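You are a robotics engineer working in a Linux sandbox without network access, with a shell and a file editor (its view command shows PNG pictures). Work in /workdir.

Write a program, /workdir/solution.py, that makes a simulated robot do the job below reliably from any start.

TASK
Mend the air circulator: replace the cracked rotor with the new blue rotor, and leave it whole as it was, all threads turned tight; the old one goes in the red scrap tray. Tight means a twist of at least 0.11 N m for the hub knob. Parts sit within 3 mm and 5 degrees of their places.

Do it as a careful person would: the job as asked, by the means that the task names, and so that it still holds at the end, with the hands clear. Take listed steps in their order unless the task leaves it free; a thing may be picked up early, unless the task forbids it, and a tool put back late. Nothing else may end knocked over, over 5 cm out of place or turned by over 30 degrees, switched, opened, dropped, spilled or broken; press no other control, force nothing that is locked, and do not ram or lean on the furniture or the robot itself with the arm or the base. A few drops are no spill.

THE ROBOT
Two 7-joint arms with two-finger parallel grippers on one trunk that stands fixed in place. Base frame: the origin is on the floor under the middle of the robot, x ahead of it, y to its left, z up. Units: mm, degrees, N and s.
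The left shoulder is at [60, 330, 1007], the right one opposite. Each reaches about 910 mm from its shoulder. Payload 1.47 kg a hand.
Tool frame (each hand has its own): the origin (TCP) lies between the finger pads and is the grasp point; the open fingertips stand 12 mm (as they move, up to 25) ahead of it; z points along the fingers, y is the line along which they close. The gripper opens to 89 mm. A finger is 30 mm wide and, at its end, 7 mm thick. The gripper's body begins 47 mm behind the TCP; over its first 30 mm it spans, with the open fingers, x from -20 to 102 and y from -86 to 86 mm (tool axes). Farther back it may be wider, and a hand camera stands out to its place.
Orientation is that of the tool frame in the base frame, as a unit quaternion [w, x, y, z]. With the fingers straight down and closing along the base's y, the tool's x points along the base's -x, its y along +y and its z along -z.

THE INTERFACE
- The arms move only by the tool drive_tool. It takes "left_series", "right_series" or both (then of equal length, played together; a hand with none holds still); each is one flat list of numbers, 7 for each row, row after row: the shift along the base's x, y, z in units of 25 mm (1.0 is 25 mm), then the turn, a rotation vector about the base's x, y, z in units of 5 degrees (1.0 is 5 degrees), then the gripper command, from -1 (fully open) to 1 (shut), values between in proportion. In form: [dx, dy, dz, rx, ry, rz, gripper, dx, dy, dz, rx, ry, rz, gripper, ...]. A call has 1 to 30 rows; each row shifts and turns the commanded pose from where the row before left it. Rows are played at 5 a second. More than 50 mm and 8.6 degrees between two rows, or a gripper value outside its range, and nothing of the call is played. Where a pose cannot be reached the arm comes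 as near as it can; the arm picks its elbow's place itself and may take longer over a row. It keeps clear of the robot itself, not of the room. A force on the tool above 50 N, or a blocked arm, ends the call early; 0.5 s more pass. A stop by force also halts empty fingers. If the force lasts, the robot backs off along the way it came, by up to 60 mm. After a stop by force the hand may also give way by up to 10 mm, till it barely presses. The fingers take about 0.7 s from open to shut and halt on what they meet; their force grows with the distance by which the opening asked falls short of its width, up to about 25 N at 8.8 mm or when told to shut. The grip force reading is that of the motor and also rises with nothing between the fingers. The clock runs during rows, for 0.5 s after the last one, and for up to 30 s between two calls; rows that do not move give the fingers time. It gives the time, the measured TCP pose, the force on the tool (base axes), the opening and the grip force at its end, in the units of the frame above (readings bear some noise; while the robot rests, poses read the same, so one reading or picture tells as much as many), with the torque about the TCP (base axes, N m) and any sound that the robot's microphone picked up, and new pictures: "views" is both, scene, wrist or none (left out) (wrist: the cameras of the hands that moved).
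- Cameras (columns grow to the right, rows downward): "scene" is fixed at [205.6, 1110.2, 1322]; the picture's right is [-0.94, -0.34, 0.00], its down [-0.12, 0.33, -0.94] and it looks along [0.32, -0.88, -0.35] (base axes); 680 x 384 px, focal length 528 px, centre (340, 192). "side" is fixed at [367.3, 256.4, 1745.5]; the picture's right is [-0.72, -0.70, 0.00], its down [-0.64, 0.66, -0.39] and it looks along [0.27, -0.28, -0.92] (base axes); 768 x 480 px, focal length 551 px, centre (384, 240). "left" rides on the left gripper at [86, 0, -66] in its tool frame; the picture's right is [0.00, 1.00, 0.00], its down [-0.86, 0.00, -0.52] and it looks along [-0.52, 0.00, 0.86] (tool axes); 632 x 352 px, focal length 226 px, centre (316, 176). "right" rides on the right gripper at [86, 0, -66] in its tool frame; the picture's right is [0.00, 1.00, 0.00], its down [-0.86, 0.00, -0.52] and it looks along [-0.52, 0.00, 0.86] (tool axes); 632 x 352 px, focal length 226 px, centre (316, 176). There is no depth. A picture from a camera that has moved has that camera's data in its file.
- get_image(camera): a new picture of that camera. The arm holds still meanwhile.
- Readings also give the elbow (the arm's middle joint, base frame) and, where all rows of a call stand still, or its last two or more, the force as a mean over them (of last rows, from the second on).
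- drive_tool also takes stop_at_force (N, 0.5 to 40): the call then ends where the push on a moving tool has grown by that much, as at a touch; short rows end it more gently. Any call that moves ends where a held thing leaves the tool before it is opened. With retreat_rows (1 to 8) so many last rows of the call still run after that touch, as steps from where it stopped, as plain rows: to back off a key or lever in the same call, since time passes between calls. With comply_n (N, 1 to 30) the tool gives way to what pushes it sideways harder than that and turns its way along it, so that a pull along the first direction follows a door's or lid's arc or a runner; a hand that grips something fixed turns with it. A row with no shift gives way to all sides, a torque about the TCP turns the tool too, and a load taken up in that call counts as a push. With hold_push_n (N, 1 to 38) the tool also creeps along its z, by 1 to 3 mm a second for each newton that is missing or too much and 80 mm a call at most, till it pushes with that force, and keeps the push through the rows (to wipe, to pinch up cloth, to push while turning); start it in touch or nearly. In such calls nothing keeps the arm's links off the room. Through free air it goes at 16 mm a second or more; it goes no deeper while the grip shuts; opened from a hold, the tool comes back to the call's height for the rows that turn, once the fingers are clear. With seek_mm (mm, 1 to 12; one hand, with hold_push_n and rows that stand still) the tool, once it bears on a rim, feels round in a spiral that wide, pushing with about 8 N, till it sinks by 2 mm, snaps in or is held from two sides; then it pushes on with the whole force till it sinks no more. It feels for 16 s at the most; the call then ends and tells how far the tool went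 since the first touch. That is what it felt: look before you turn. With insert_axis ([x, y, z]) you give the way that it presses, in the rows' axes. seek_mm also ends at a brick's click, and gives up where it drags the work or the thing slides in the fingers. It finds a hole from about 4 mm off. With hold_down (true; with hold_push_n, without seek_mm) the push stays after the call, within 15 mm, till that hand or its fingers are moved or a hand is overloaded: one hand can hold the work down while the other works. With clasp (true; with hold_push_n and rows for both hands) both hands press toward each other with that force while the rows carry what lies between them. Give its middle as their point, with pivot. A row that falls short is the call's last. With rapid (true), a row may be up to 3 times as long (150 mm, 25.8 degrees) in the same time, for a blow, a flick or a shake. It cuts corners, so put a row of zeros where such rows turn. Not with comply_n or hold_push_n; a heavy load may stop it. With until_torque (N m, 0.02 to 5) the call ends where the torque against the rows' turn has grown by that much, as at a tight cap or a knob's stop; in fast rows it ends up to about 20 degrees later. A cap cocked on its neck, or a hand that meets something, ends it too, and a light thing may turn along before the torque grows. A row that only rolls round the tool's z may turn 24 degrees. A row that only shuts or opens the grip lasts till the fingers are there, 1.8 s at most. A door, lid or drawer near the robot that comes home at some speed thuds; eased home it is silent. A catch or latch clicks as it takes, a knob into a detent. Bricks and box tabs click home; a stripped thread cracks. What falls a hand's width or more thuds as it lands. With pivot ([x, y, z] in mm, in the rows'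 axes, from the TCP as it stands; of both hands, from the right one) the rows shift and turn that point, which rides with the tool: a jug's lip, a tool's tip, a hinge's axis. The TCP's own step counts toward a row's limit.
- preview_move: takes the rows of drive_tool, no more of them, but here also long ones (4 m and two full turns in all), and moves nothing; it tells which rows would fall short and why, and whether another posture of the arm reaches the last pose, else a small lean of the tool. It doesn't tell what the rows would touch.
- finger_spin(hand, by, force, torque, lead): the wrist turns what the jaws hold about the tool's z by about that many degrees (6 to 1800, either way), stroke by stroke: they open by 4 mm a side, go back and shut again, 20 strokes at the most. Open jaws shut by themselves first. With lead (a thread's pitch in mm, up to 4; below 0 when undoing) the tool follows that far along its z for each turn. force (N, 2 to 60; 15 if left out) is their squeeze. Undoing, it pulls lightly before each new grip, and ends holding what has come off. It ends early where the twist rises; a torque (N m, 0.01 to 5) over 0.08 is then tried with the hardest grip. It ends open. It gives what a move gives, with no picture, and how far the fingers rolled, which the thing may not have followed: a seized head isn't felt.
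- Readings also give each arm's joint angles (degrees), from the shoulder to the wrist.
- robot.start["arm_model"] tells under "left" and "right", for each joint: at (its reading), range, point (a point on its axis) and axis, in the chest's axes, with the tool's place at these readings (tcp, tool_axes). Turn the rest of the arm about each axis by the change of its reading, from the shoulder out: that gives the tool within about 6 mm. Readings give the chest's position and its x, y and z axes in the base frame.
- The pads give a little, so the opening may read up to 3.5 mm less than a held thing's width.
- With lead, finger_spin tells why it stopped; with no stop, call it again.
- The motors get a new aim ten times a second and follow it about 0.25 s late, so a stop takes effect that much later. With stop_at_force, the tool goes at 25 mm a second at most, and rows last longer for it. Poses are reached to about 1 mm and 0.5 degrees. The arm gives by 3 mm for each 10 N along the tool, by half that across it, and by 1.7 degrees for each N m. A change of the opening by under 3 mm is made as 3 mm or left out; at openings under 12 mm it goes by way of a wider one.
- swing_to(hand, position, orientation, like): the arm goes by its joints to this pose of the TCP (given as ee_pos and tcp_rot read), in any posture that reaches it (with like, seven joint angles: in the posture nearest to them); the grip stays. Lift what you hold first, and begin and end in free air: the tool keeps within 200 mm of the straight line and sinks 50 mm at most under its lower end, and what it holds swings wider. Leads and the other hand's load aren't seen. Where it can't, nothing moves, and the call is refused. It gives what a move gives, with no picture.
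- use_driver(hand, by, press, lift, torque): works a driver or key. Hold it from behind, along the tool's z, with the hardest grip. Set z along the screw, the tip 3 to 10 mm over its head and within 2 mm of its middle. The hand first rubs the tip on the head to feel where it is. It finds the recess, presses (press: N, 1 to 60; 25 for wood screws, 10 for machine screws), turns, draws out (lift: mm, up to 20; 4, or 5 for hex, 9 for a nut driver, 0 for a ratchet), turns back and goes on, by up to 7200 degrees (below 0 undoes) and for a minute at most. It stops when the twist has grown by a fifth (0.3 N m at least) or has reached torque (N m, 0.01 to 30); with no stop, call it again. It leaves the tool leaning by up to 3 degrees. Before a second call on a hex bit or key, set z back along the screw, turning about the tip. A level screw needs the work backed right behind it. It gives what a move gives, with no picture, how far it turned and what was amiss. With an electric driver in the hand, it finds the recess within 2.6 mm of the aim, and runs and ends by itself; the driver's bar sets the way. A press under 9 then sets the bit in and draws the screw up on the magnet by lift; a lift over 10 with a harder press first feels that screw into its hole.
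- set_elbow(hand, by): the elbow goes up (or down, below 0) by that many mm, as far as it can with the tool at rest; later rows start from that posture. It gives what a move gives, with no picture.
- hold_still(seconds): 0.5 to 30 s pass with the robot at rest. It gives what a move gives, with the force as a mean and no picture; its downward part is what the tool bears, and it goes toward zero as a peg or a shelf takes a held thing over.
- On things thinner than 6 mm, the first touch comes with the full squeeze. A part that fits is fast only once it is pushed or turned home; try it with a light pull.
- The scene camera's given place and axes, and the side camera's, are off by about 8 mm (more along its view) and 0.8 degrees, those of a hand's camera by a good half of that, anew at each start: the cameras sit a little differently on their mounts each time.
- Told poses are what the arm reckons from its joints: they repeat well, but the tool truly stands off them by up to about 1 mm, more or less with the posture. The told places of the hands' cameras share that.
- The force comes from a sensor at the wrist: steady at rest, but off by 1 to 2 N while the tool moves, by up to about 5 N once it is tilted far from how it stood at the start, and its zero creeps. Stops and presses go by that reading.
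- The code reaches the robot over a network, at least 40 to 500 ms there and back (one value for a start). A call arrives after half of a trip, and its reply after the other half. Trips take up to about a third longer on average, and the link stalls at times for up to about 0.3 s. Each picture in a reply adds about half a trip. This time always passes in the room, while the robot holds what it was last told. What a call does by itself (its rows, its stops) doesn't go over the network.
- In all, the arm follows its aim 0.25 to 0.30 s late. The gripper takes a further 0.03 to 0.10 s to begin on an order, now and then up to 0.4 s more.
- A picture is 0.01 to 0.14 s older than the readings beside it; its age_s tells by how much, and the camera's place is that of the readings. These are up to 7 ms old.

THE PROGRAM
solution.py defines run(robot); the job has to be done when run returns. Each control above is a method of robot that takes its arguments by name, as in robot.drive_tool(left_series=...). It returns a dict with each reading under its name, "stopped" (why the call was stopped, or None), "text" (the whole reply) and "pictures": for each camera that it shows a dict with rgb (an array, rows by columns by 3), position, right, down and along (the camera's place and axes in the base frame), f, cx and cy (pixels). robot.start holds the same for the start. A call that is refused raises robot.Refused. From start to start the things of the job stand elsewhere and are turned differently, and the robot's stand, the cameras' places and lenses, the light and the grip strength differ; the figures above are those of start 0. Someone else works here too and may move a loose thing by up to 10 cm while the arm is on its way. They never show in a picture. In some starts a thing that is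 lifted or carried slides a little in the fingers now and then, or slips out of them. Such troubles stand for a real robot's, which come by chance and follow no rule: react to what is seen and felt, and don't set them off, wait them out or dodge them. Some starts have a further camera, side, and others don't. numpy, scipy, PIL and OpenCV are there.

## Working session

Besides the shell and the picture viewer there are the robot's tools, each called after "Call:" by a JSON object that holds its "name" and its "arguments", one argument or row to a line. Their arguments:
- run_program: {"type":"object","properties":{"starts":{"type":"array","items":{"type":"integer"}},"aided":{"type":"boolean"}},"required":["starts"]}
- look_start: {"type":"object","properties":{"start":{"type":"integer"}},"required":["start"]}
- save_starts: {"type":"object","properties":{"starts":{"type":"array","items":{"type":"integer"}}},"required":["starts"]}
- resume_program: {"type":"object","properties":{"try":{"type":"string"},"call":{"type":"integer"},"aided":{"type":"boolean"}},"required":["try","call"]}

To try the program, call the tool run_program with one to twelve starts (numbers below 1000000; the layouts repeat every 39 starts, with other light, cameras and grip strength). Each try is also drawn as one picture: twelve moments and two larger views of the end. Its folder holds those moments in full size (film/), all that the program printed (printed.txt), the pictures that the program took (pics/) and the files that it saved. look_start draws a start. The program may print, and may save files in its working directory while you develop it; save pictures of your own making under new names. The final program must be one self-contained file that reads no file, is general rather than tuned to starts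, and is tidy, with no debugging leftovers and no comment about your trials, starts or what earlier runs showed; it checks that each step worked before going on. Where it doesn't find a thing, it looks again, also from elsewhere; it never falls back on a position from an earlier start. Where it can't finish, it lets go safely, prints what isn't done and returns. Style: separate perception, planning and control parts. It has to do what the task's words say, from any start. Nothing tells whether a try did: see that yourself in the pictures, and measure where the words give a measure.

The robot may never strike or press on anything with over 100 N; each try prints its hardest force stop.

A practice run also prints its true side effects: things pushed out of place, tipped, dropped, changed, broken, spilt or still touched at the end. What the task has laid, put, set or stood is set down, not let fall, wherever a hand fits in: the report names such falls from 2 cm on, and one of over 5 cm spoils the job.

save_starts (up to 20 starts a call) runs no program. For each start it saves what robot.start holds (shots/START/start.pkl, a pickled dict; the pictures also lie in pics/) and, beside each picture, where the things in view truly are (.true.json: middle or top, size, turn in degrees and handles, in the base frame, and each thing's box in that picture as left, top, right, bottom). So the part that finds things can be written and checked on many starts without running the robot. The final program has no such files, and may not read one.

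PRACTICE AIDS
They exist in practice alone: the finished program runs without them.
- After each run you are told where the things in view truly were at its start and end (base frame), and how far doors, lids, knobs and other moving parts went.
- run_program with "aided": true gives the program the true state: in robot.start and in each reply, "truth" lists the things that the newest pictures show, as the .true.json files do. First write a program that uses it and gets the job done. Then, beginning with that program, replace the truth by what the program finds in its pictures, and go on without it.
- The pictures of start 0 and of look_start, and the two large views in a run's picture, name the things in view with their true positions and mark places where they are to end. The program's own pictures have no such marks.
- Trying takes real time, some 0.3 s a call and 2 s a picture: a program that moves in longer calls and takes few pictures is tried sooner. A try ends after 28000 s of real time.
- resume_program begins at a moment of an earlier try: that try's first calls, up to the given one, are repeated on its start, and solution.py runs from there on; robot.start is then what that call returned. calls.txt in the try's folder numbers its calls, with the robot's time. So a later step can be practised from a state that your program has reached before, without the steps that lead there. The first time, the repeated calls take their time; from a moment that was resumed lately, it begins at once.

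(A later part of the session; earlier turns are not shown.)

```bash
cd /workdir; cat dev/src/f_job.py; cat dev/dbg.py
```

```text
# ======================================================================================
# The job
# ======================================================================================

TRIES = 8
TIGHT = 0.24     # N m for the hub knob: about twice the least that counts as tight
PEG_PUSH = 20.0  # N that snap a peg home


def raised(seat, by):
    return seat._replace(p=seat.p + by * UP)


class Job:
    """The steps of the repair. Each goes on from wherever a trouble has left things."""

    def __init__(self, robot):
        self.hands = Hands(robot)
        self.lead = None   # the side of the arm that works at the circulator
        self.kept = {}     # the spots that are kept free for old rotor and guard

    @property
    def bench(self):
        return self.hands.bench

    def steps(self):
        return [("find the things", self.find_things),
                ("take out the pegs", self.take_out_pegs),
                ("take off the guard", self.take_off_guard),
                ("unscrew the knob", self.unscrew_knob),
                ("take off the old rotor", self.take_off_rotor),
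                ("fit the new rotor", self.fit_rotor),
                ("screw the knob tight", self.screw_knob),
                ("fit the guard", self.fit_guard),
                ("press the pegs home", self.fit_pegs),
                ("put the old rotor in the scrap tray", self.scrap_rotor)]

    def attempt(self, title, step):
        """Try a step till it works. After every second failure a load is put down, so that
        it is taken and seen afresh."""
        for failures in range(TRIES):
            try:
                if failures and self.lead:
                    self.hands.recover()
                    if failures % 2 == 0:
                        self.stow_loads()
                for name in sorted(self.bench.astray) if self.lead else ():
                    self.hands.search(name)
                step()
                return True
            except Trouble as trouble:
                print(f"{title}: {trouble}")
        return False

    def finish(self):
        """Put down what the hands still hold, and take them clear of the work."""
        for step in (self.hands.recover, self.stow_loads, self.park) if self.lead else ():
            for _ in range(3):
                try:
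                    step()
                    break
                except Trouble as trouble:
                    print(f"clear the hands: {trouble}")

    def park(self):
        for arm in self.hands.arms.values():
            self.hands.park(arm)

    # ---------------------------------------------------------------- where parts wait

    def find_things(self):
        self.lead = self.hands.survey()

    def keep_spots(self):
        """Keep room for the large parts before the small ones are put down."""
        bench = self.bench
        if self.way_to_tray().cost > 0.7:
            self.kept["old rotor"] = plan_spot(bench.room(), "old rotor", bench.fan, SHOULDERS)
        self.kept["guard"] = self.spot_for("guard", [[self.lead]])

    def rooms(self, name):
        """The room for a part that is to wait: first with the kept spots left free."""
        kept = [(other, spot) for other, spot in self.kept.items()
                if spot and other != name and other in self.bench.fitted]
        return [self.bench.room(name, kept[first:]) for first in range(len(kept) + 1)]

    def spot_for(self, name, choices, movers=None):
        """A spot to which one of the `movers` can bring a part, and from which all the arms
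        of one of the `choices` can take it; or None."""
        arm = self.hands.carrier(name)
        frame = arm.frame.carry(arm.held) if arm else self.bench.frames()[name]
        free = self.bench.room(name)

        def getting_there(spot):
            if arm:
                return way_to_put(arm.side, free, name, arm.held, spot, 360 if name == "guard" else None).cost
            return plan_carry(free, name, frame, spot, movers).cost if movers else 0.0

        spots = (plan_spot(room, name, self.bench.on_board(frame), sides, pitches_for(name), getting_there)
                 for sides in choices for room in self.rooms(name))
        return next(filter(None, spots), None)

    def set_aside(self, name, choices, movers):
        spot = self.spot_for(name, choices, movers)
        if not spot:
            raise Trouble(f"there is no room for the {name}")
        self.hands.set_down(self.take_for(name, spot, movers), spot)

    def lay_aside(self, arm):
        beds = (plan_bed(room, arm.load, arm.held, arm.pose.p, self.lead) for room in self.rooms(arm.load))
        bed = next(filter(None, beds), None)
        if not bed:
            raise Trouble(f"there is no room to lay the {arm.load}")
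        self.hands.lay_down(arm, bed)

    def stow_loads(self):
        for arm in self.hands.arms.values():
            if arm.load in PEGS:
                self.lay_aside(arm)
            elif arm.load:
                self.set_aside(arm.load, [[arm.side]], [arm.side])

    def take_for(self, name, target, sides, pitches=PITCHES):
        """The arm that holds a part, after taking it up so that it can go to `target`."""
        arm = self.hands.carrier(name)
        if arm:
            return arm
        carry = plan_carry(self.bench.room(name), name, self.bench.frames()[name], target, sides, pitches)
        if not carry.side:
            raise Trouble(f"no arm can bring the {name} to its place")
        return self.hands.take(name, carry.side, carry.pitch)

    def fetch(self, name, target, sides):
        """Like take_for; a part that these arms cannot get is handed over on the board."""
        pitches = pitches_for(name)
        if not self.hands.carrier(name):
            carry = plan_carry(self.bench.room(name), name, self.bench.frames()[name], target, sides, pitches)
            if carry.cost > DETOUR:
                takers = [min(sides, key=lambda side: norm(target.p - SHOULDERS[side]))]
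                self.set_aside(name, [takers], SHOULDERS)
        return self.take_for(name, target, sides, pitches)

    def way_to_tray(self):
        """How the old rotor goes from where it is into the tray, with nothing over it."""
        frames = self.bench.frames()
        room = Room(self.bench.board, [(name, frame) for name, frame in frames.items()
                                       if name != "old rotor" and name not in self.bench.fitted])
        return plan_carry(room, "old rotor", frames["old rotor"], self.bench.tray_floor(), SHOULDERS)

    # ---------------------------------------------------------------- taking apart

    def take_costs(self, peg):
        """What it costs to take a peg, for each grip there is to choose from. A peg that
        lies, or is in the hand already, leaves no choice."""
        if self.hands.carrier(peg):
            return vec(0)
        room, frame = self.bench.room(peg), self.bench.frames()[peg]
        if frame.tilt > 45:
            return vec(way_to_raise(self.lead, room, peg, frame).cost)
        return peg_costs(self.lead, room, peg, frame)

    def put_costs(self, peg, seat):
        """What it costs to put a peg into a seat, for the same grips."""
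        room, arm, frame = self.bench.room(peg), self.hands.carrier(peg), self.bench.frames().get(peg)
        if not arm and frame.tilt < 45:
            return peg_costs(self.lead, room, peg, seat)
        held = arm.held if arm else raising_grip(peg, frame).frame.relate(frame)
        return vec(way_to_put(self.lead, room, peg, held, seat, None).cost)

    def take_peg(self, peg, costs):
        """The arm that holds a peg, after taking it up with the pitch that costs least."""
        return self.hands.carrier(peg) or self.hands.take(peg, self.lead, PEG_PITCHES[costs.argmin()])

    def take_out_pegs(self):
        """Each to the socket that suits it; where none does, flat onto the board."""
        bench, hands = self.bench, self.hands
        if not self.kept:
            self.keep_spots()
        while pegs := [peg for peg in PEGS if peg not in bench.loose]:
            pegs = [peg for peg in pegs if hands.carrier(peg)] or pegs
            sockets = bench.empty(bench.sockets())
            sources = [self.take_costs(peg) for peg in pegs]
            targets = [self.put_costs(pegs[0], socket) for socket in sockets]
            pairs = match_pegs(sources, targets)
            if pairs:
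                source, target = pairs[0]
                arm = self.take_peg(pegs[source], sources[source] + targets[target])
                hands.stand_in_socket(arm, sockets[target])
            else:
                self.lay_aside(self.take_peg(pegs[0], sources[0] + abs(PEG_PITCHES + 30) / 30))

    def take_off_guard(self):
        if "guard" not in self.bench.loose:
            self.set_aside("guard", [[self.lead]], [self.lead])

    def grip_knob(self):
        arm, bench = self.hands.use(self.lead), self.bench
        self.hands.grasp(arm, "knob", way_to_grip(arm.side, bench.room("knob"), "knob", bench.frames()["knob"], 0))
        return arm

    def spin_knob(self, arm, by, ending, **options):
        """Turn the knob till the spinning ends in this way. Tells whether it did."""
        for _ in range(4):
            before = arm.frame.p[2]
            ended = ending in arm.spin(by, **options)
            height = self.bench.fitted["knob"].p[2] + arm.frame.p[2] - before
            self.bench.fitted["knob"] = upright(np.clip(height, KNOB_SEAT, SHAFT_TOP) * UP)
            if ended:
                return True
        return False

    def spin_off_knob(self, arm):
        if not self.spin_knob(arm, -1800, "come off"):
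            raise Trouble("the knob does not come off its thread")
        arm.way = arm.way.shifted(arm.pose.p - arm.way.grip.p)
        self.hands.lift(arm, "knob")

    def unscrew_knob(self):
        if "knob" in self.bench.fitted:
            self.spin_off_knob(self.grip_knob())
        if "knob" not in self.bench.loose:
            self.set_aside("knob", [[self.lead]], [self.lead])

    def take_off_rotor(self):
        """Straight into the tray where an arm can do that well, else onto the board."""
        name = "old rotor"
        if name in self.bench.loose:
            return
        arm, floor = self.hands.carrier(name), self.bench.tray_floor()
        cost = (way_to_put(arm.side, self.bench.room(), name, arm.held, floor, None).cost if arm
                else self.way_to_tray().cost)
        if cost < 0.7 or cost < np.inf and (arm or not self.spot_for(name, [SHOULDERS], [self.lead])):
            self.hands.set_down(self.take_for(name, floor, SHOULDERS), floor)
        else:
            self.set_aside(name, [SHOULDERS, [self.lead]], [self.lead])

    # ---------------------------------------------------------------- putting together

    def fit_rotor(self):
        bench, hands, name = self.bench, self.hands, "new rotor"
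        if name in bench.fitted:
            return
        seat = SEATS["rotor"]
        arm = self.fetch(name, bench.fan.carry(seat), [self.lead])
        pose = hands.line_up(arm, seat, 90)
        if hands.insert(arm, pose, SHAFT_TOP - ROTOR_SEAT) > 8:
            raise Trouble("the rotor does not go down the shaft")
        hands.let_go(arm, name, upright(seat.p, bench.fan.relate(pose.frame.carry(arm.held)).yaw), fitted=True)
        hands.see(arm.look(), name)

    def screw_knob(self):
        bench, hands = self.bench, self.hands
        if "knob" in bench.fitted:
            arm = self.grip_knob()
        else:
            start = raised(SEATS["knob"], THREAD_LENGTH)
            arm = self.fetch("knob", bench.fan.carry(start), [self.lead])
            if hands.insert(arm, hands.line_up(arm, start, None), SHAFT_TOP - start.p[2]) > 2:
                raise Trouble("the knob does not go onto the shaft")
            arm.load, bench.fitted["knob"] = None, start
        tight = self.spin_knob(arm, 1800, "rose to the torque", torque=TIGHT)
        if not tight or bench.fitted["knob"].p[2] > KNOB_SEAT + 2.5:
            self.spin_off_knob(arm)
            raise Trouble("the knob does not run down its thread")
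        bench.fitted["knob"] = SEATS["knob"]
        arm.open(PARTS["knob"].opening)

    def fit_guard(self):
        bench, hands, seat = self.bench, self.hands, SEATS["guard"]
        if "guard" in bench.fitted:
            return
        if not hands.carrier("guard"):
            hands.see(next(hands.lookouts(bench.fan.carry(seat).p, 200)), "motor")
        arm = self.fetch("guard", bench.fan.carry(seat), [self.lead])
        if hands.insert(arm, hands.line_up(arm, seat, 360), 4.6) > 2:
            raise Trouble("the guard does not sit down on the motor")
        hands.let_go(arm, "guard", seat, fitted=True)
        hands.see(arm.look(), "guard")

    def fit_pegs(self):
        """Each into the lug that it came from. Detours go first: they need empty lugs."""
        bench, hands = self.bench, self.hands
        while pegs := [peg for peg in PEGS if peg not in bench.fitted or peg in bench.slack]:
            pegs = list(filter(hands.carrier, pegs)) or sorted(bench.slack) or pegs
            if pegs[0] in bench.slack and norm(bench.fitted[pegs[0]].p - LUG_SEATS[pegs[0]].p) < 2 * PEG_CATCH:
                self.press_peg_again(pegs[0])
                continue
            route = min(map(self.route_for, pegs),
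                        key=lambda route: (route.cost == np.inf, route.direct, route.cost))
            if route.cost == np.inf:
                self.lay_anew(route.peg)
            elif route.seat.p[2] < bench.fan.p[2] + PEG_SEAT / 2:
                hands.stand_in_socket(self.take_peg(route.peg, route.grips), route.seat)
            else:
                self.fit_peg(self.take_peg(route.peg, route.grips), bench.fan.relate(route.seat), route.direct)

    def route_for(self, peg):
        """How a peg gets to its lug: directly, or by way of a socket or another lug, where
        it is taken anew with a grip that suits its own lug better."""
        bench, room = self.bench, self.bench.room(peg)
        lug, source = bench.fan.carry(LUG_SEATS[peg]), self.take_costs(peg)
        grips = source + self.put_costs(peg, lug)
        routes = [Route(grips.min(), peg, grips, lug, True)]
        if grips.min() >= DETOUR and source.min() < np.inf:
            final = peg_costs(self.lead, room, peg, lug)
            for seat in bench.empty(bench.sockets() + bench.lugs()):
                grips = source + self.put_costs(peg, seat)
                onward = peg_costs(self.lead, room, peg, seat) + final
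                routes.append(Route(grips.min() + onward.min(), peg, grips, seat, False))
        return min(routes, key=lambda route: route.cost)

    def lay_anew(self, peg):
        """Lay a peg that has no route where the hand can raise it."""
        arm, frame = self.hands.carrier(peg), self.bench.frames().get(peg)
        if not arm:
            if frame.tilt < 45 or self.take_costs(peg).min() < np.inf:
                raise Trouble(f"the {peg} cannot be brought to its lug")
            arm = self.hands.use(self.lead)
            self.hands.grasp(arm, peg, way_to_shift(arm.side, self.bench.room(peg), peg, frame))
            self.hands.lift(arm, peg)
        self.lay_aside(arm)

    def fit_peg(self, arm, seat, home):
        """Put the held peg into a lug. Unless it snaps home, it is left there slack."""
        peg, hands = arm.load, self.hands
        pose = hands.line_up(arm, seat, None)
        arm.heard = ""
        short = hands.insert(arm, pose, PEG_SHANK - 1, PEG_PUSH if home else 0)
        snapped = "snap" in arm.heard
        if not snapped:
            if short > PEG_CATCH + 4:
                raise Trouble(f"the {peg} does not go into the lug")
            self.bench.slack.add(peg)
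        hands.let_go(arm, peg, seat if snapped else raised(seat, PEG_CATCH), fitted=True)

    def press_peg_again(self, peg):
        bench, hands = self.bench, self.hands
        arm, frame = hands.use(self.lead), bench.frames()[peg]
        pitch = PEG_PITCHES[self.take_costs(peg).argmin()]
        hands.grasp(arm, peg, way_to_grip(arm.side, bench.room(peg), peg, frame, pitch))
        start, arm.heard = arm.pose, ""
        arm.press_home(PEG_PUSH)
        if "snap" not in arm.heard and not arm.drive([start.raised(4)], pace=1.0, stop_at_force=3):
            arm.way = arm.way.shifted(arm.pose.p - arm.way.grip.p)
            hands.lift(arm, peg)
            raise Trouble(f"the {peg} does not snap home")
        bench.slack.remove(peg)
        hands.let_go(arm, peg, LUG_SEATS[peg], fitted=True)

    def scrap_rotor(self):
        name, floor = "old rotor", self.bench.tray_floor()
        if self.hands.carrier(name) or abs(self.bench.loose[name].p[2] - floor.p[2]) > 0.5:
            self.hands.set_down(self.fetch(name, floor, SHOULDERS), floor)


def run(robot):
    job = Job(robot)
    steps = job.steps()
    while steps and job.attempt(*steps[0]):
        steps.pop(0)
    job.finish()
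    print("Not done: " + "; ".join(title for title, _ in steps) if steps else "The circulator is mended.")


# ---- development logging
import pickle as _pk, sys as _sys, traceback as _tb
_LOG=open('log.txt','w',buffering=1); _SN=[]; _TR={}; _ST={'t':0,'job':None}
def _log(*a): print(f"{_ST['t']:6.1f}",*a,file=_LOG)
def _r(v,n=1): return np.round(np.array(v,float),n).tolist()
def _caller(k=2,n=3):
    f=_sys._getframe(k); o=[]
    while f and len(o)<n:
        if not f.f_code.co_name.startswith(('_','<')): o.append(f.f_code.co_name)
        f=f.f_back
    return '<'.join(o)
def _look(self):
    r=self.robot.get_image(camera=self.side); p=r['pictures'][self.side]; v=View(p,self.camera,self.frame,self.width); v.index=len(_SN)
    d=dict(p); d.update(name=f'{len(_SN)} {_caller()}',tool=tuple(self.frame),width=self.width,truth=r.get('truth',[]),side=self.side,mount=self.camera.mount.copy(),cast=self.camera.cast.copy(),fits=[],t=_ST['t'],load=self.load); _SN.append(d); v.rec=d
    _log('LOOK',d['name']); return v
Arm.look=_look
_NAMES={'guard':('wire guard',None),'motor':('circulator motor',None),'peg':('guard peg',2.5),'knob':('hub knob',11),'new rotor':('new blue rotor',15),'old rotor':('cracked rotor',15)}
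_fit=fit
def fit(view,pieces,guess,*a,**k):
    f=_fit(view,pieces,guess,*a,**k)
    key=next((n for n,p in PIECES.items() if pieces[0] is p[0]),'fan'); c=_caller(2,2)
    view.rec['fits'].append((key,[tuple(p) for p in pieces],tuple(f.frame),tuple(guess),f.share,f.count,c))
    if 'find_' in c and f.share<.3 or key=='socket' and 'find_' in c: return f
    e=''
    tn,h=_NAMES.get(key,(None,None)); fr=f.frame
    if key in('fan','motor'): tn='circulator motor'; mid=fr.point((14,0,65))
    elif key=='guard': mid=fr.point((14,0,28))
    elif tn: mid=fr.point((0,0,h))
    ts=[t for t in view.rec['truth'] if t['name']==tn]
    if ts:
        t=min(ts,key=lambda t:norm(t['centre']-mid)); per={'peg':0,'knob':0,'new rotor':90,'old rotor':90}.get(key,120)
        e=f"err {_r(mid-t['centre'])}"+(f" yaw {wrap(fr.yaw-t['yaw']-90,0,per):.1f}" if per else '')+f" tilt {fr.tilt:.1f}/{t['tilt']}"
    _log('   fit',key,c,f'{f.share:.2f}/{f.count}','moved',_r(f.frame.p-guess.p),round(norm(rotation_vector(f.frame.axes@guess.axes.T)),1),e); return f
_call=Arm.call
def _call2(self,name,**k):
    s=_call(self,name,**k); r=self.reply; _ST['t']=r['time']
    extra=[x[:110] for x in r['text'].split('\n') if not x.startswith(('left_','right_','time','chest','left joints','right joints'))]
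    o={n:v for n,v in k.items() if not n.endswith('series') and n not in('hand','like','orientation','position','insert_axis')}
    po=Pose.nearest(self.frame)
    _log(self.side[0],_caller(2,4),o or '',_r(po.p),_r(po[1:],0),'F',_r(self.reading('contact_force'),0),'w',self.width,[x.replace("the force on the tool changed by as much as was asked","TOUCH").split('; the comm')[0] for x in extra] or '')
    return s
Arm.call=_call2
_att=Job.attempt
def _attempt(self,title,step):
    _log('=====',title); _ST['job']=self
    def st():
        try: step()
        except Trouble as t: _log('!!!!!',t); raise
    return _att(self,title,st)
Job.attempt=_attempt
_cal=calibrate
def calibrate(camera,*a):
    fr,sh=_cal(camera,*a); _log('CAL',_r(camera.mount,2),[_r(f.p) for f in fr],_r(sh,2)); return fr,sh
_run=run
def run(robot):
    try: _run(robot)
    except Exception: print(_tb.format_exc()[-900:])
    finally: _pk.dump(_SN,open('snaps.pkl','wb'))
```

```bash
cd /workdir; cat dev/mock.py dev/ed.py dev/sh.py dev/reg.py; ls dev
```

```text
# kinematic stand-in for the robot, to try the planner on every layout
from data import *
import data,builtins
from tp2 import bench
G=data.__dict__
class V:
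    def __init__(s,tool): s.tool=tool
    def cover(s,p): pass
G['fit']=lambda view,pieces,guess,*a,**k: Fit(guess,1,100)
ST={}
class FR:
    class Refused(Exception): pass
    start=None
def setup(s,B=None):
    log=[]; 
    def init(self,robot,side):
        self.side=side; self.camera=Camera(); self.camera.calibrated=True; self.load=self.held=self.way=None; self.opening=self._w=OPEN; self.aim=PARKING[side].frame; self.pose=unwound(side,PARKING[side]); self.heard=''; self.reply={'text':''}
    Arm.__init__=init; Arm.frame=property(lambda s:s.aim); Arm.width=property(lambda s:s._w); Arm.look=lambda s:V(s.frame)
    def drive(self,poses=(),opening=None,rest=0,pace=35.,**o):
        if opening is not None:
            self.opening=opening; self._w=opening if opening else PARTS[kind_of(ST['name'])].width
        f=sys._getframe(1); c=f.f_code.co_name
        if c=='lower' and f.f_back.f_code.co_name!='lift': poses=[poses[-1].raised(8)]
        if c=='insert': poses=[poses[-1].raised(4)]
        if o.get('hold_push_n',0)>10: self.heard='snap'
        for p in poses:
            p=unwound(self.side,p)
            room=J.bench.room()
            for sh in np.linspace(0,1,6)[1:] if norm(p.p-self.pose.p)>60 else [1]:
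                q=self.pose.toward(p,sh); e=strain(self.side,q)
                if e==np.inf: log.append(f'!reach[{self.side[0]} {f.f_back.f_code.co_name} {q.p.round()} {q.heading:.0f} {q.pitch:.0f} {np.round(posture(self.side,q))}]'); break
                if c=='move' and f.f_back.f_code.co_name=='travel' and room.gap(q,self._w)<-1: log.append(f'!gap[{f.f_back.f_back.f_code.co_name} {room.gap(q,self._w):.0f}]'); break
            self.pose=p; self.aim=p.frame
        return c in('lower','insert')
    Arm.drive=drive; Arm.adopt=lambda s:None
    def spin(s,by,**o): s.pose=s.pose.raised(-8*np.sign(by)); s.aim=s.pose.frame; return 'come off rose to the torque'
    Arm.spin=spin
    def grasp(self,arm,name,way):
        ST['name']=name
        if way.grip: log.append(f'{name.split()[0][:3]}:{arm.side[0]}{way.grip.pitch:.0f}/{way.cost:.1f}')
        return _g(self,arm,name,way)
    Hands.grasp=grasp
    def arrive(self,arm,way):
        if way.grip: log.append('>'+{'stand_in_socket':'S','lay_down':'BED','line_up':'F'}.get(sys._getframe(1).f_code.co_name,str(J.bench.board.local(way.grip.p)[:2].round().astype(int)).replace('[ ','[').replace('  ',' ').replace(' ',','))+f'{way.cost:.1f}')
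        return _a(self,arm,way)
    Hands.arrive=arrive
    def search(self,name): self.bench.astray.remove(name)
    Hands.search=search
    def survey(self): self.bench=B or bench(s); return 'right'
    Hands.survey=survey
    J=Job(FR); return J,log
_g,_a=Hands.grasp,Hands.arrive
def go(s,B=None,hook=None):
    t=time.time(); J,log=setup(s,B); G['print']=lambda *a:log.append('!!'+a[0]); G['TRIES']=2; ok=True
    for title,step in J.steps():
        if hook: hook(J,title)
        if not J.attempt(title,step): ok=False; break
    return ok,f'{s} '+' '.join(log)+f' {time.time()-t:.0f}s'
if __name__=='__main__':
    from multiprocessing import Pool
    for ok,t in Pool(2).imap(go,eval(sys.argv[1])):
        if len(sys.argv)<3 or not ok or '!' in t or 'BED' in t: builtins.print(t)
import re
def sub(f,a,b,n=1):
    p='/workdir/dev/src/'+f; s=open(p).read()
    assert s.count(a)==n,(f,a[:60],s.count(a)); open(p,'w').write(s.replace(a,b))
def func(f,name,new):
    """replace def name (top-level or method) by new text"""
    p='/workdir/dev/src/'+f; L=open(p).read().split('\n')
    i=[k for k,l in enumerate(L) if re.match(rf'\s*def {name}\(',l)]; assert len(i)==1,(name,i); i=i[0]
    ind=len(L[i])-len(L[i].lstrip()); j=i+1
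    while j<len(L) and (not L[j].strip() or len(L[j])-len(L[j].lstrip())>ind): j+=1
    while not L[j-1].strip(): j-=1
    new=new.strip('\n').split('\n') if new.strip() else []
    if not new:
        while j<len(L) and not L[j].strip(): j+=1
    open(p,'w').write('\n'.join(L[:i]+new+L[j:]))
# usage: sh.py run idx,idx.. [scale] [full] : draws logged views with their fits
from data import *
def getviews(run):
    S=pickle.load(open(f'/workdir/runs/{run}/snaps.pkl','rb')); V=[]
    for d in S:
        c=Camera(); c.mount=d['mount']; c.cast=d['cast']; V.append(View(d,c,Frame(*d['tool']),d['width']))
    return S,V
if __name__=='__main__':
    ims=[]
    for spec in sys.argv[1].split('+'):
        run,idx=spec.split(':'); S,V=getviews(run)
        for i in eval('['+idx+']'):
            d,v=S[i],V[i]
            items=[([Piece(*p) for p in f[1]],Frame(*f[2])) for f in d['fits'] if f[0]!='board' and not('find_' in f[6] and f[4]<.3)]
            if len(sys.argv)>2 and sys.argv[2]=='full': ims.append(draw(v,items,1,(316,176),c=(316,176),tag=f'{run[-4:]} {i}'))
            else: ims.append(draw(v,items,int(sys.argv[2]) if len(sys.argv)>2 else 3,(80,60),c=(316,215),tag=f'{run[-4:]} {i}'))
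    sheet(ims,int(sys.argv[3]) if len(sys.argv)>3 else 3)
# refit logged pictures with the present code
from sh import *
import collections
NAMES={'guard':('wire guard',None),'motor':('circulator motor',None),'fan':('circulator motor',None),'peg':('guard peg',2.5),'knob':('hub knob',11),'new rotor':('new blue rotor',15),'old rotor':('cracked rotor',15)}
def one(run):
    S,V=getviews(run); out=[]
    for i,(d,v) in enumerate(zip(S,V)):
        for f in d['fits']:
            key,c=f[0],f[6]
            if key not in NAMES or 'find_' in c or (KEYS and key not in KEYS): continue
            g=Frame(*f[3]); P=[Piece(*p) for p in f[1]]
            if key=='fan': P=[p._replace(inside=PIECES['peg'][0].inside) if 'black' in p.inside else p for p in P]
            else: P=PIECES[key][:len(P)]
            name='first peg' if key=='peg' else key
            if 'held' in c: r=fit_held(v,name,v.tool.relate(g))
            else:
                if d['load']: pass
                r=fit(v,P,g,2 if key=='peg' and g.tilt<45 else 5)
            tn,h=NAMES[key]; mid=r.frame.point((14,0,65) if key in('fan','motor') else (14,0,28) if key=='guard' else (0,0,h))
            ts=[t for t in d['truth'] if t['name']==tn]
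            if not ts: continue
            t=min(ts,key=lambda t:norm(t['centre']-mid)); e=mid-t['centre']
            cat=key+(' held' if 'held' in c else ' lying' if g.tilt>45 else '')
            if norm(e)<15: out.append((cat,r.share,r.count,e,run[-7:],i))
            if 'held' not in c:
                w=fit(v,P,g._replace(p=g.p+45*bearing(i*67)),5); out.append((cat+' WRONG',w.share,w.count,ORIGIN,run[-7:],i))
    return out
KEYS=sys.argv[2].split(',') if len(sys.argv)>2 else None
if __name__=='__main__':
    from multiprocessing import Pool
    runs=[r.split('/')[-2] for r in sorted(glob.glob(f'/workdir/runs/{sys.argv[1]}*/snaps.pkl'))]
    R=collections.defaultdict(list)
    for o in Pool(2).map(one,runs):
        for x in o: R[x[0]].append(x)
    for k,L in sorted(R.items()):
        s=np.array([x[1] for x in L]); e=np.array([x[3] for x in L]); w=L[s.argmax() if 'WRONG' in k else s.argmin()]
        print(f'{k:16s} n{len(L):3d} share',np.percentile(s,[0,10,50,90,100]).round(2),'' if 'WRONG' in k else f'xy rms {np.sqrt((e[:,:2]**2).sum(1).mean()):.2f} max {norm(e[:,:2]).max():.1f} z {e[:,2].mean():.1f}±{e[:,2].std():.1f}',w[4:],w[2])
T.pkl
a.png
b.png
ba.py
ba2.py
ba22.pkl
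ba22l.pkl
build.sh
cal0r.npy
cal22.pkl
collect.py
crop.py
data.py
dbg.py
e.py
ed.py
exp1.py
exp2.py
exp3.py
geo.py
kin.py
lay.py
lib0.py
lib1.py
m1.png
m2.png
mock.py
mock.txt
mont.py
ov.py
reg.py
sh.py
snapm.py
src
summ.py
summ2.py
t1.py
t10.py
t11.py
t12.py
t13.py
t14.py
t15.py
t2.py
t3.py
t4.py
t5.py
t6.py
t7.py
t8.py
t9.py
tp.py
tp2.py
```

```bash
cd /workdir; ls runs | tail -5; cat runs/029*/log.txt | cut -c1-260 | head -60; tail -n 60 solution.py | head -80 | cut -c1-200 | tail -40
```

```text
028_start50
028_start51
028_start52
028_start63
029_start48
import numpy as np
def run(robot):
    def show(tag,r):
        k=[(t['centre'],t.get('tilt'),t['yaw']) for t in r.get('truth',[]) if t['name']=='hub knob']
        print(tag,r['time'],r['right_ee_pos'],r['right_contact_force'],r['right_width'],r['stopped'],k,[l for l in r['text'].split('\n') if 'heard' in l])
    show('start',robot.start)
    for i in range(4):
        r=robot.drive_tool(right_series=[0,0,0,0,0,0,1]*20,views='wrist'); show('still',r)
    for i in range(8):
        r=robot.drive_tool(right_series=[0,0,-0.083/25,0,0,-4,1],views='wrist'); show('turn',r)
    r=robot.drive_tool(right_series=[0,0,0,0,0,0,0.1]*4,views='wrist'); show('open',r)
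    r=robot.drive_tool(right_series=[0,0,0,0,0,0,0.1]*10,views='wrist'); show('open',r)
    r=robot.finger_spin(hand='right',by=200,force=25,lead=1.5); print([k for k in r if not k.startswith(('left','right'))])cat: 'runs/029*/log.txt': No such file or directory
```

```bash
cd /workdir; for s in 41 48 40; do echo == $s; awk '/===== unscrew the knob/,/===== take off the old/' runs/028_start$s/log.txt | grep -E "spin|lift|grasp" | cut -c1-230 | head -12;  awk '/===== screw the knob/,/===== fit the guard/' runs/028_start$s/log.txt | cut -c1-250 | head -42; done
```

```text
== 41
 183.8 r drive<back_out<travel<grasp  [702.3, -395.1, 970.2] [-16.0, 0.0] F [-0.0, -0.0, 0.0] w 62.0 
 186.8 r drive<move<travel<grasp  [652.0, -147.3, 945.4] [15.0, -0.0] F [0.0, 0.0, -0.0] w 44.0 
 189.0 r drive<grasp<grip_knob<unscrew_knob {'stop_at_force': 8} [652.1, -147.3, 915.2] [15.0, -0.0] F [-0.0, -0.0, -0.0] w 44.0 
 189.0 LOOK 17 grasp<grip_knob<unscrew_knob
 189.0    fit motor see<grasp 0.72/207 moved [-0.2, 0.1, -0.0] 0.3 err [0.6, 0.9, 0.0] yaw 0.0 tilt 0.0/0
 189.0    fit knob see<grasp 0.71/44 moved [-0.2, -0.3, -0.1] 2.1 err [0.4, -0.1, -0.1] tilt 0.0/0
 191.3 r drive<move<grasp<grip_knob  [651.4, -147.8, 915.5] [15.0, -0.0] F [0.0, 0.0, 0.0] w 44.0 
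 193.5 r drive<grasp<grip_knob<unscrew_knob {'stop_at_force': 5} [651.3, -147.3, 890.9] [15.0, -0.0] F [-0.0, -0.0, 0.0] w 44.0 
 195.3 r drive<shut<grasp<grip_knob  [651.3, -147.0, 891.4] [15.0, -0.0] F [-0.0, 1.0, 0.0] w 28.0 
 270.0 r spin<spin_knob<spin_off_knob<unscrew_knob {'by': -1800, 'force': 25, 'lead': -1.5} [650.8, -147.3, 895.0] [205.0, -0.0] F [-0.0, 0.0, 0.0] w 42.0 ['fingers rolled: -911.0', 'strokes: 7']
 346.9 r spin<spin_knob<spin_off_knob<unscrew_knob {'by': -1800, 'force': 25, 'lead': -1.5} [651.3, -147.0, 899.5] [195.0, -0.0] F [-0.0, -0.0, 0.0] w 42.0 ['fingers rolled: -890.0', 'strokes: 6']
 378.6 r spin<spin_knob<spin_off_knob<unscrew_knob {'by': -1800, 'force': 25, 'lead': -1.5} [651.5, -147.3, 907.1] [195.0, -0.0] F [-0.0, -0.0, -0.0] w 28.0 ['fingers rolled: -360.0', 'strokes: 3', 'stopped: it has come off its th
 467.4 ===== screw the knob tight
 470.1 r drive<back_out<travel<grasp  [650.2, -147.2, 956.8] [-1.0, 8.0] F [-0.0, -0.0, -0.0] w 58.0 
 474.1 r drive<move<travel<grasp  [585.8, 1.7, 825.0] [75.0, 0.0] F [0.0, -0.0, 0.0] w 44.0 
 476.3 r drive<grasp<take<take_for {'stop_at_force': 8} [586.7, 1.9, 794.8] [75.0, 0.0] F [0.0, 0.0, 0.0] w 44.0 
 476.3 LOOK 26 grasp<take<take_for
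 476.3    fit knob see<grasp 0.68/42 moved [0.0, 0.1, -0.0] 1.3 err [0.2, -0.1, -0.0] tilt 0.0/0
 478.6 r drive<move<grasp<take  [586.8, 2.0, 795.1] [75.0, 0.0] F [0.0, 0.0, 0.0] w 44.0 
 480.8 r drive<grasp<take<take_for {'stop_at_force': 5} [586.9, 2.6, 771.3] [75.0, 0.0] F [-0.0, -0.0, 0.0] w 44.0 
 482.3 r drive<shut<grasp<take  [586.7, 2.5, 771.1] [75.0, 0.0] F [0.0, 0.0, 0.0] w 26.8 
 484.3 r drive<lift<take<take_for {'stop_at_force': 16} [586.9, 2.1, 795.9] [75.0, 0.0] F [0.0, 0.0, -0.0] w 26.8 
 486.7 r drive<back_out<travel<arrive  [587.5, 1.5, 922.4] [75.0, -0.0] F [0.0, 0.0, -0.0] w 26.8 
 489.7 r drive<move<travel<arrive  [651.9, -147.6, 952.7] [15.0, 0.0] F [0.0, -0.0, 0.0] w 26.8 
 489.7 LOOK 27 see_held<line_up<screw_knob
 489.7    fit knob fit_held<see_held 0.67/24 moved [-0.4, 0.0, -0.1] 0.0 err [0.0, -0.6, -0.7] tilt 0.3/0
 489.7    fit motor see<line_up 0.76/193 moved [0.1, 0.1, 0.3] 0.1 err [0.5, 0.9, 0.4] yaw 0.0 tilt 0.0/0
 492.0 r drive<move<hover<line_up  [652.8, -147.5, 923.2] [15.0, 0.0] F [0.0, -0.0, -0.0] w 26.8 
 493.6 r drive<move<insert<screw_knob  [652.2, -146.6, 907.7] [15.0, 0.0] F [-0.0, 0.0, 0.0] w 26.8 
 495.8 r drive<insert<screw_knob<st {'stop_at_force': 4} [651.5, -147.0, 898.8] [15.0, 0.0] F [-0.0, 0.0, 0.0] w 26.8 ['stopped in row 6 (right hand): TOUCH']
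 560.1 r spin<spin_knob<screw_knob<st {'by': 1800, 'force': 25, 'lead': 1.5, 'torque': 0.24} [650.3, -147.0, 894.8] [204.0, -0.0] F [-0.0, -0.0, 0.0] w 41.2 ['fingers rolled: 1070.0', 'strokes: 7']
 622.8 r spin<spin_knob<screw_knob<st {'by': 1800, 'force': 25, 'lead': 1.5, 'torque': 0.24} [650.9, -147.4, 891.7] [204.0, 0.0] F [-0.0, 0.0, 0.0] w 41.2 ['fingers rolled: 900.0', 'strokes: 6']
 658.2 r spin<spin_knob<screw_knob<st {'by': 1800, 'force': 25, 'lead': 1.5, 'torque': 0.24} [650.4, -147.3, 891.1] [-15.0, -0.0] F [0.0, -0.0, 0.0] w 41.2 ['fingers rolled: 204.0', 'strokes: 4', 'stopped: the twist at the wrist rose to the torque as
 659.6 r drive<open<screw_knob<st  [650.4, -147.2, 891.1] [-15.0, -0.0] F [-0.0, -0.0, 0.0] w 44.4 
 659.6 ===== fit the guard
== 48
 180.7 r drive<back_out<travel<grasp  [700.0, -368.9, 969.5] [43.0, -0.0] F [0.0, 0.0, -0.0] w 61.9 
 183.4 r drive<move<travel<grasp  [569.2, -172.9, 945.2] [15.0, -0.0] F [0.0, -0.0, 0.0] w 44.1 
 185.3 r drive<grasp<grip_knob<unscrew_knob {'stop_at_force': 8} [569.9, -172.9, 915.0] [15.0, -0.0] F [0.0, -0.0, 0.0] w 44.1 
 185.3 LOOK 17 grasp<grip_knob<unscrew_knob
 185.3    fit motor see<grasp 0.72/203 moved [-0.2, -0.2, 0.4] 0.2 err [0.3, -0.2, -0.2] yaw -0.1 tilt 0.0/0
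 185.3    fit knob see<grasp 0.71/42 moved [-0.3, -0.0, -0.2] 4.3 err [-0.2, 0.2, -0.8] tilt 0.0/0
 186.9 r drive<move<grasp<grip_knob  [569.0, -173.4, 915.2] [15.0, -0.0] F [0.0, -0.0, 0.0] w 44.1 
 188.8 r drive<grasp<grip_knob<unscrew_knob {'stop_at_force': 5} [569.1, -173.2, 891.1] [15.0, -0.0] F [0.0, -0.0, 0.0] w 44.1 
 190.3 r drive<shut<grasp<grip_knob  [568.9, -173.0, 891.2] [15.0, -0.0] F [0.0, 0.0, 0.0] w 28.0 
 251.9 r spin<spin_knob<spin_off_knob<unscrew_knob {'by': -1800, 'force': 25, 'lead': -1.5} [568.9, -172.9, 894.2] [203.0, 0.0] F [0.0, 0.0, 0.0] w 42.0 ['fingers rolled: -731.0', 'strokes: 6']
 326.3 r spin<spin_knob<spin_off_knob<unscrew_knob {'by': -1800, 'force': 25, 'lead': -1.5} [568.6, -172.9, 897.8] [183.0, 0.0] F [0.0, 0.0, 0.0] w 42.0 ['fingers rolled: -880.0', 'strokes: 6']
 385.2 r spin<spin_knob<spin_off_knob<unscrew_knob {'by': -1800, 'force': 25, 'lead': -1.5} [568.6, -173.7, 906.7] [183.0, -0.0] F [0.0, 0.0, 0.0] w 28.0 ['fingers rolled: -720.0', 'strokes: 5', 'stopped: it has come off its threa
 497.9 ===== screw the knob tight
 499.9 r drive<back_out<travel<grasp  [569.1, -172.6, 956.6] [26.0, 0.0] F [0.0, -0.0, 0.0] w 58.1 
 502.8 r drive<move<travel<grasp  [635.6, -30.2, 825.4] [30.0, 0.0] F [0.0, 0.0, 0.0] w 44.1 
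 504.9 r drive<grasp<take<take_for {'stop_at_force': 8} [635.2, -30.3, 795.0] [30.0, 0.0] F [0.0, -0.0, 0.0] w 44.1 
 504.9 LOOK 31 grasp<take<take_for
 504.9    fit knob see<grasp 0.65/39 moved [-0.5, 0.7, -0.1] 5.0 err [-0.6, 0.1, -0.6] tilt 0.0/0
 506.4 r drive<move<grasp<take  [635.1, -30.2, 795.3] [30.0, 0.0] F [0.0, -0.0, 0.0] w 44.1 
 508.5 r drive<grasp<take<take_for {'stop_at_force': 5} [635.3, -30.4, 771.1] [30.0, -0.0] F [0.0, 0.0, 0.0] w 44.1 
 510.0 r drive<shut<grasp<take  [635.3, -30.3, 771.4] [30.0, 0.0] F [0.0, -0.0, 0.0] w 28.0 
 511.6 r drive<lift<take<take_for {'stop_at_force': 16} [634.9, -29.7, 795.8] [30.0, 0.0] F [0.0, 0.0, 0.0] w 28.0 
 513.9 r drive<back_out<travel<arrive  [635.2, -29.3, 922.6] [30.0, 0.0] F [0.0, 0.0, 0.0] w 28.0 
 516.2 r drive<move<travel<arrive  [568.5, -173.0, 953.1] [15.0, -0.0] F [0.0, -0.0, 0.0] w 28.0 
 516.2 LOOK 32 see_held<line_up<screw_knob
 516.2    fit knob fit_held<see_held 0.63/24 moved [-0.7, -0.1, -0.3] 0.0 err [0.1, -0.0, -0.9] tilt 0.2/0
 516.2    fit motor see<line_up 0.77/195 moved [0.3, -0.1, 0.4] 0.7 err [0.5, -0.1, -0.1] yaw 0.6 tilt 0.0/0
 517.8 r drive<move<hover<line_up  [569.4, -172.6, 923.4] [16.0, 0.0] F [0.0, -0.0, 0.0] w 28.0 
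 519.1 r drive<move<insert<screw_knob  [569.8, -172.4, 907.3] [16.0, 0.0] F [-0.0, 0.0, -0.0] w 28.0 
 520.8 r drive<insert<screw_knob<st {'stop_at_force': 4} [569.0, -172.8, 898.9] [16.0, -0.0] F [-0.0, -0.0, -3.0] w 28.0 ['stopped in row 5 (right hand): TOUCH']
 541.1 r spin<spin_knob<screw_knob<st {'by': 1800, 'force': 25, 'lead': 1.5, 'torque': 0.24} [570.2, -172.6, 900.1] [36.0, -0.0] F [0.0, -0.0, 0.0] w 0.0 ['fingers rolled: 160.0', 'strokes: 2', 'stopped: the grip shut on nothing']
 543.3 r spin<spin_knob<screw_knob<st {'by': 1800, 'force': 25, 'lead': 1.5, 'torque': 0.24} [570.2, -172.6, 900.1] [36.0, -0.0] F [0.0, -0.0, 0.0] w 0.0 ['fingers rolled: 0.0', 'strokes: 0', 'stopped: the jaws are shut, and hold nothing']
 545.5 r spin<spin_knob<screw_knob<st {'by': 1800, 'force': 25, 'lead': 1.5, 'torque': 0.24} [570.2, -172.6, 900.1] [36.0, -0.0] F [0.0, 0.0, 0.0] w 0.0 ['fingers rolled: 0.0', 'strokes: 0', 'stopped: the jaws are shut, and hold nothing']
 547.6 r spin<spin_knob<screw_knob<st {'by': 1800, 'force': 25, 'lead': 1.5, 'torque': 0.24} [570.2, -172.6, 900.1] [36.0, -0.0] F [0.0, 0.0, 0.0] w 0.0 ['fingers rolled: 0.0', 'strokes: 0', 'stopped: the jaws are shut, and hold nothing']
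 549.8 r spin<spin_knob<spin_off_knob<screw_knob {'by': -1800, 'force': 25, 'lead': -1.5} [570.2, -172.6, 900.1] [36.0, -0.0] F [0.0, -0.0, 0.0] w 0.0 ['fingers rolled: 0.0', 'strokes: 0', 'stopped: the jaws are shut, and hold nothing']
 552.0 r spin<spin_knob<spin_off_knob<screw_knob {'by': -1800, 'force': 25, 'lead': -1.5} [570.2, -172.6, 900.1] [36.0, -0.0] F [0.0, 0.0, 0.0] w 0.0 ['fingers rolled: 0.0', 'strokes: 0', 'stopped: the jaws are shut, and hold nothing']
 554.2 r spin<spin_knob<spin_off_knob<screw_knob {'by': -1800, 'force': 25, 'lead': -1.5} [570.2, -172.6, 900.1] [36.0, -0.0] F [0.0, 0.0, 0.0] w 0.0 ['fingers rolled: 0.0', 'strokes: 0', 'stopped: the jaws are shut, and hold nothing']
 556.4 r spin<spin_knob<spin_off_knob<screw_knob {'by': -1800, 'force': 25, 'lead': -1.5} [570.2, -172.6, 900.1] [36.0, -0.0] F [0.0, 0.0, 0.0] w 0.0 ['fingers rolled: 0.0', 'strokes: 0', 'stopped: the jaws are shut, and hold nothing']
 556.4 !!!!! the knob does not come off its thread
 557.6 r drive<open<recover<attempt  [570.2, -172.6, 900.1] [36.0, -0.0] F [0.0, 0.0, 0.0] w 30.1 
 559.1 r drive<back_out<recover<attempt  [569.4, -172.8, 954.1] [36.0, -0.0] F [-0.0, -0.0, 0.0] w 30.1 
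 561.0 r drive<move<travel<grasp  [569.5, -172.9, 954.6] [15.0, -0.0] F [0.0, -0.0, 0.0] w 44.1 
 563.1 r drive<grasp<grip_knob<screw_knob {'stop_at_force': 8} [569.1, -172.7, 924.5] [15.0, -0.0] F [0.0, -0.0, 0.0] w 44.1 
 563.1 LOOK 33 grasp<grip_knob<screw_knob
 563.1    fit motor see<grasp 0.71/196 moved [-0.3, 0.2, 0.3] 0.0 err [0.3, 0.1, -0.2] yaw -0.3 tilt 0.0/0
 563.1    fit knob see<grasp 0.03/2 moved [5.9, 2.8, 0.0] 0.0 err [58.8, 43.1, 39.7] tilt 0.0/65
 563.1 !!!!! the knob is not where it was
 564.5 r drive<back_out<recover<attempt  [569.2, -172.8, 954.7] [15.0, 0.0] F [0.0, -0.0, 0.0] w 44.1 
 566.4 r drive<move<travel<lookouts  [512.2, -190.7, 1031.9] [17.0, 28.0] F [0.0, -0.0, 0.0] w 88.5 
 566.4 LOOK 34 lookouts<search<attempt
 566.4    fit knob search<attempt 0.23/7 moved [-5.7, 1.6, 0.0] 2.0 err [47.2, 41.9, 39.7] tilt 0.0/65
 569.4 r drive<move<travel<lookouts  [554.2, -350.9, 1020.2] [-3.0, 30.0] F [0.0, -0.0, -0.0] w 88.5 
 569.4 LOOK 35 lookouts<search<attempt
 569.4    fit knob search<attempt 0.05/2 moved [-3.2, -0.8, 0.0] 0.0 err [49.7, 39.5, 39.7] tilt 0.0/65
== 40
 215.4 r drive<back_out<travel<grasp  [712.6, -459.0, 973.7] [-23.0, 8.0] F [0.0, -0.0, -0.0] w 61.6 
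 218.3 r drive<move<travel<grasp  [618.6, -266.1, 947.9] [0.0, -0.0] F [0.0, -0.0, 0.0] w 43.9 
 220.6 r drive<grasp<grip_knob<unscrew_knob {'stop_at_force': 8} [618.7, -266.2, 917.5] [-0.0, -0.0] F [0.0, -0.0, 0.0] w 43.9 
 220.6 LOOK 18 grasp<grip_knob<unscrew_knob
 220.6    fit motor see<grasp 0.65/200 moved [0.2, -0.3, -0.2] 0.5 err [1.1, -0.1, 1.3] yaw 0.3 tilt 0.0/0
 220.6    fit knob see<grasp 0.65/43 moved [0.1, 0.0, -0.2] 5.3 err [1.1, 0.5, 1.3] tilt 0.0/0
 222.7 r drive<move<grasp<grip_knob  [618.8, -266.4, 917.8] [-0.0, -0.0] F [0.0, -0.0, 0.0] w 43.9 
 224.9 r drive<grasp<grip_knob<unscrew_knob {'stop_at_force': 5} [619.1, -266.3, 893.6] [-0.0, -0.0] F [0.0, -0.0, 0.0] w 43.9 
 226.4 r drive<shut<grasp<grip_knob  [619.0, -265.8, 893.4] [-0.0, -0.0] F [0.0, 1.0, 0.0] w 27.6 
 289.6 r spin<spin_knob<spin_off_knob<unscrew_knob {'by': -1800, 'force': 25, 'lead': -1.5} [618.3, -265.6, 895.7] [190.0, 0.0] F [0.0, -0.0, -0.0] w 41.6 ['fingers rolled: -731.0', 'strokes: 6']
 353.3 r spin<spin_knob<spin_off_knob<unscrew_knob {'by': -1800, 'force': 25, 'lead': -1.5} [618.3, -266.0, 897.6] [190.0, -1.0] F [0.0, 0.0, 0.0] w 41.2 ['fingers rolled: -720.0', 'strokes: 5']
 415.2 r spin<spin_knob<spin_off_knob<unscrew_knob {'by': -1800, 'force': 25, 'lead': -1.5} [619.3, -267.6, 906.7] [201.0, -0.0] F [0.0, 0.0, -0.0] w 26.9 ['fingers rolled: -730.0', 'strokes: 5', 'stopped: it has come off its thre
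 499.0 ===== screw the knob tight
 501.4 r drive<back_out<travel<grasp  [617.6, -266.8, 959.1] [-7.0, -0.0] F [0.0, 0.0, -0.0] w 58.0 
 504.5 r drive<move<travel<grasp  [670.3, -109.0, 827.4] [15.0, 0.0] F [0.0, 0.0, 0.0] w 43.9 
 506.8 r drive<grasp<take<take_for {'stop_at_force': 8} [671.0, -109.2, 797.2] [15.0, 0.0] F [0.0, 0.0, 0.0] w 43.9 
 506.8 LOOK 27 grasp<take<take_for
 506.8    fit knob see<grasp 0.64/42 moved [0.4, 0.0, 0.1] 1.8 err [0.8, 0.0, 1.6] tilt 0.0/0
 508.7 r drive<move<grasp<take  [671.0, -109.2, 797.4] [15.0, 0.0] F [-0.0, 0.0, 0.0] w 43.9 
 510.9 r drive<grasp<take<take_for {'stop_at_force': 5} [670.9, -108.8, 773.9] [15.0, 0.0] F [0.0, -0.0, 0.0] w 43.9 
 512.3 r drive<shut<grasp<take  [671.0, -108.5, 773.7] [15.0, 0.0] F [0.0, 0.0, 0.0] w 26.9 
 514.2 r drive<lift<take<take_for {'stop_at_force': 16} [670.8, -108.8, 797.5] [15.0, 0.0] F [0.0, 0.0, 0.0] w 26.9 
 516.4 r drive<back_out<travel<arrive  [670.5, -109.4, 923.5] [15.0, 0.0] F [-0.0, 0.0, -0.0] w 26.9 
 518.9 r drive<move<travel<arrive  [618.5, -266.9, 955.1] [-0.0, 0.0] F [-0.0, 0.0, -0.0] w 26.9 
 518.9 LOOK 28 see_held<line_up<screw_knob
 518.9    fit knob fit_held<see_held 0.42/17 moved [-0.5, -0.1, -0.1] 0.0 err [0.8, 1.0, 0.6] tilt 0.1/0
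 518.9    fit motor see<line_up 0.70/180 moved [0.3, 0.2, -0.1] 0.1 err [1.0, -0.2, 1.4] yaw 0.4 tilt 0.0/0
 520.9 r drive<move<hover<line_up  [618.8, -267.1, 925.0] [-0.0, 0.0] F [0.0, 0.0, 0.0] w 26.9 
 522.3 r drive<move<insert<screw_knob  [618.8, -266.3, 909.7] [-0.0, 0.0] F [0.0, 0.0, -0.0] w 26.9 
 524.4 r drive<insert<screw_knob<st {'stop_at_force': 4} [619.7, -266.1, 900.9] [-0.0, 0.0] F [0.0, 0.0, 1.0] w 26.9 ['stopped in row 6 (right hand): TOUCH']
 589.2 r spin<spin_knob<screw_knob<st {'by': 1800, 'force': 25, 'lead': 1.5, 'torque': 0.24} [618.8, -266.0, 899.5] [210.0, -0.0] F [-0.0, 0.0, 0.0] w 41.2 ['fingers rolled: 1050.0', 'strokes: 7']
 651.2 r spin<spin_knob<screw_knob<st {'by': 1800, 'force': 25, 'lead': 1.5, 'torque': 0.24} [619.0, -265.7, 897.0] [200.0, -0.0] F [-0.0, 0.0, 0.0] w 41.2 ['fingers rolled: 910.0', 'strokes: 6']
 686.0 r spin<spin_knob<screw_knob<st {'by': 1800, 'force': 25, 'lead': 1.5, 'torque': 0.24} [618.9, -266.1, 896.4] [-21.0, -0.0] F [-0.0, 0.0, 0.0] w 40.7 ['fingers rolled: 189.0', 'strokes: 4', 'stopped: the twist at the wrist rose to the torque as
 749.2 r spin<spin_knob<spin_off_knob<screw_knob {'by': -1800, 'force': 25, 'lead': -1.5} [618.2, -266.3, 898.1] [199.0, 1.0] F [0.0, 0.0, 0.0] w 41.6 ['fingers rolled: -761.0', 'strokes: 6']
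 813.4 r spin<spin_knob<spin_off_knob<screw_knob {'by': -1800, 'force': 25, 'lead': -1.5} [618.6, -265.7, 900.2] [199.0, 1.0] F [0.0, 0.0, 0.0] w 41.2 ['fingers rolled: -720.0', 'strokes: 5']
 875.3 r spin<spin_knob<spin_off_knob<screw_knob {'by': -1800, 'force': 25, 'lead': -1.5} [619.2, -265.1, 908.3] [200.0, 0.0] F [-0.0, -0.0, 0.0] w 27.1 ['fingers rolled: -720.0', 'strokes: 5', 'stopped: it has come off its thread and is still held']
 877.1 r drive<lift<spin_off_knob<screw_knob {'stop_at_force': 16} [619.6, -265.1, 933.0] [200.0, 0.0] F [-0.0, -0.0, 0.0] w 27.1 
 877.1 !!!!! the knob does not run down its thread
 878.4 r drive<back_out<recover<attempt  [619.6, -265.3, 962.8] [200.0, 0.0] F [0.0, 0.0, 0.0] w 27.1 
 884.8 r drive<move<travel<arrive  [619.2, -267.0, 956.4] [0.0, 0.0] F [-0.0, 0.0, 0.0] w 27.1 
 884.8 LOOK 29 see_held<line_up<screw_knob
 884.8    fit knob fit_held<see_held 0.32/13 moved [1.8, -0.0, -0.2] 0.0 err [0.8, 1.0, 2.8] tilt 0.2/1
 884.8    fit motor see<line_up 0.71/182 moved [-0.3, -0.1, -0.0] 0.1 err [0.8, 0.6, 1.5] yaw 0.3 tilt 0.0/0
 886.8 r drive<move<hover<line_up  [618.8, -267.1, 926.0] [0.0, 0.0] F [-0.0, 0.0, 0.0] w 27.1 
 888.2 r drive<move<insert<screw_knob  [618.9, -267.0, 910.3] [0.0, 0.0] F [-0.0, 0.0, 0.0] w 27.1 
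 890.1 r drive<insert<screw_knob<st {'stop_at_force': 4} [618.9, -266.6, 905.3] [0.0, 0.0] F [-1.0, 0.0, 0.0] w 27.1 ['stopped in row 6 (right hand): TOUCH']
 896.4 r drive<press<insert<screw_knob {'hold_push_n': 8, 'seek_mm': 4} [618.0, -266.3, 902.9] [0.0, 0.0] F [-1.0, -0.0, 1.0] w 26.9 ['the right tool went since the first touch: [-1.1, 0.2, -2.4]', 'stopped in row 8 (right hand): it sank and bears ag
 961.1 r spin<spin_knob<screw_knob<st {'by': 1800, 'force': 25, 'lead': 1.5, 'torque': 0.24} [619.2, -267.0, 901.2] [210.0, -0.0] F [-0.0, 0.0, 0.0] w 41.2 ['fingers rolled: 1050.0', 'strokes: 7']
1022.6 r spin<spin_knob<screw_knob<st {'by': 1800, 'force': 25, 'lead': 1.5, 'torque': 0.24} [618.9, -266.4, 899.6] [199.0, -1.0] F [-0.0, 0.0, 0.0] w 41.2 ['fingers rolled: 910.0', 'strokes: 6']
1057.7 r spin<spin_knob<screw_knob<st {'by': 1800, 'force': 25, 'lead': 1.5, 'torque': 0.24} [619.3, -266.9, 899.1] [-21.0, -0.0] F [0.0, 0.0, 0.0] w 40.7 ['fingers rolled: 193.0', 'strokes: 4', 'stopped: the twist at the wrist rose to the torque ask
1120.4 r spin<spin_knob<spin_off_knob<screw_knob {'by': -1800, 'force': 25, 'lead': -1.5} [618.6, -266.8, 901.5] [170.0, 0.0] F [0.0, 0.0, 0.0] w 42.3 ['fingers rolled: -731.0', 'strokes: 6']
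1183.8 r spin<spin_knob<spin_off_knob<screw_knob {'by': -1800, 'force': 25, 'lead': -1.5} [619.0, -266.4, 903.1] [170.0, 0.0] F [0.0, 0.0, 0.0] w 41.2 ['fingers rolled: -720.0', 'strokes: 5']
1244.8 r spin<spin_knob<spin_off_knob<screw_knob {'by': -1800, 'force': 25, 'lead': -1.5} [619.1, -266.4, 910.7] [170.0, 0.0] F [0.0, 0.0, 0.0] w 27.1 ['fingers rolled: -720.0', 'strokes: 5', 'stopped: it has come off its thread and is still held']
1246.6 r drive<lift<spin_off_knob<screw_knob {'stop_at_force': 16} [619.1, -266.5, 934.9] [170.0, 0.0] F [0.0, 0.0, 0.0] w 27.1 
```

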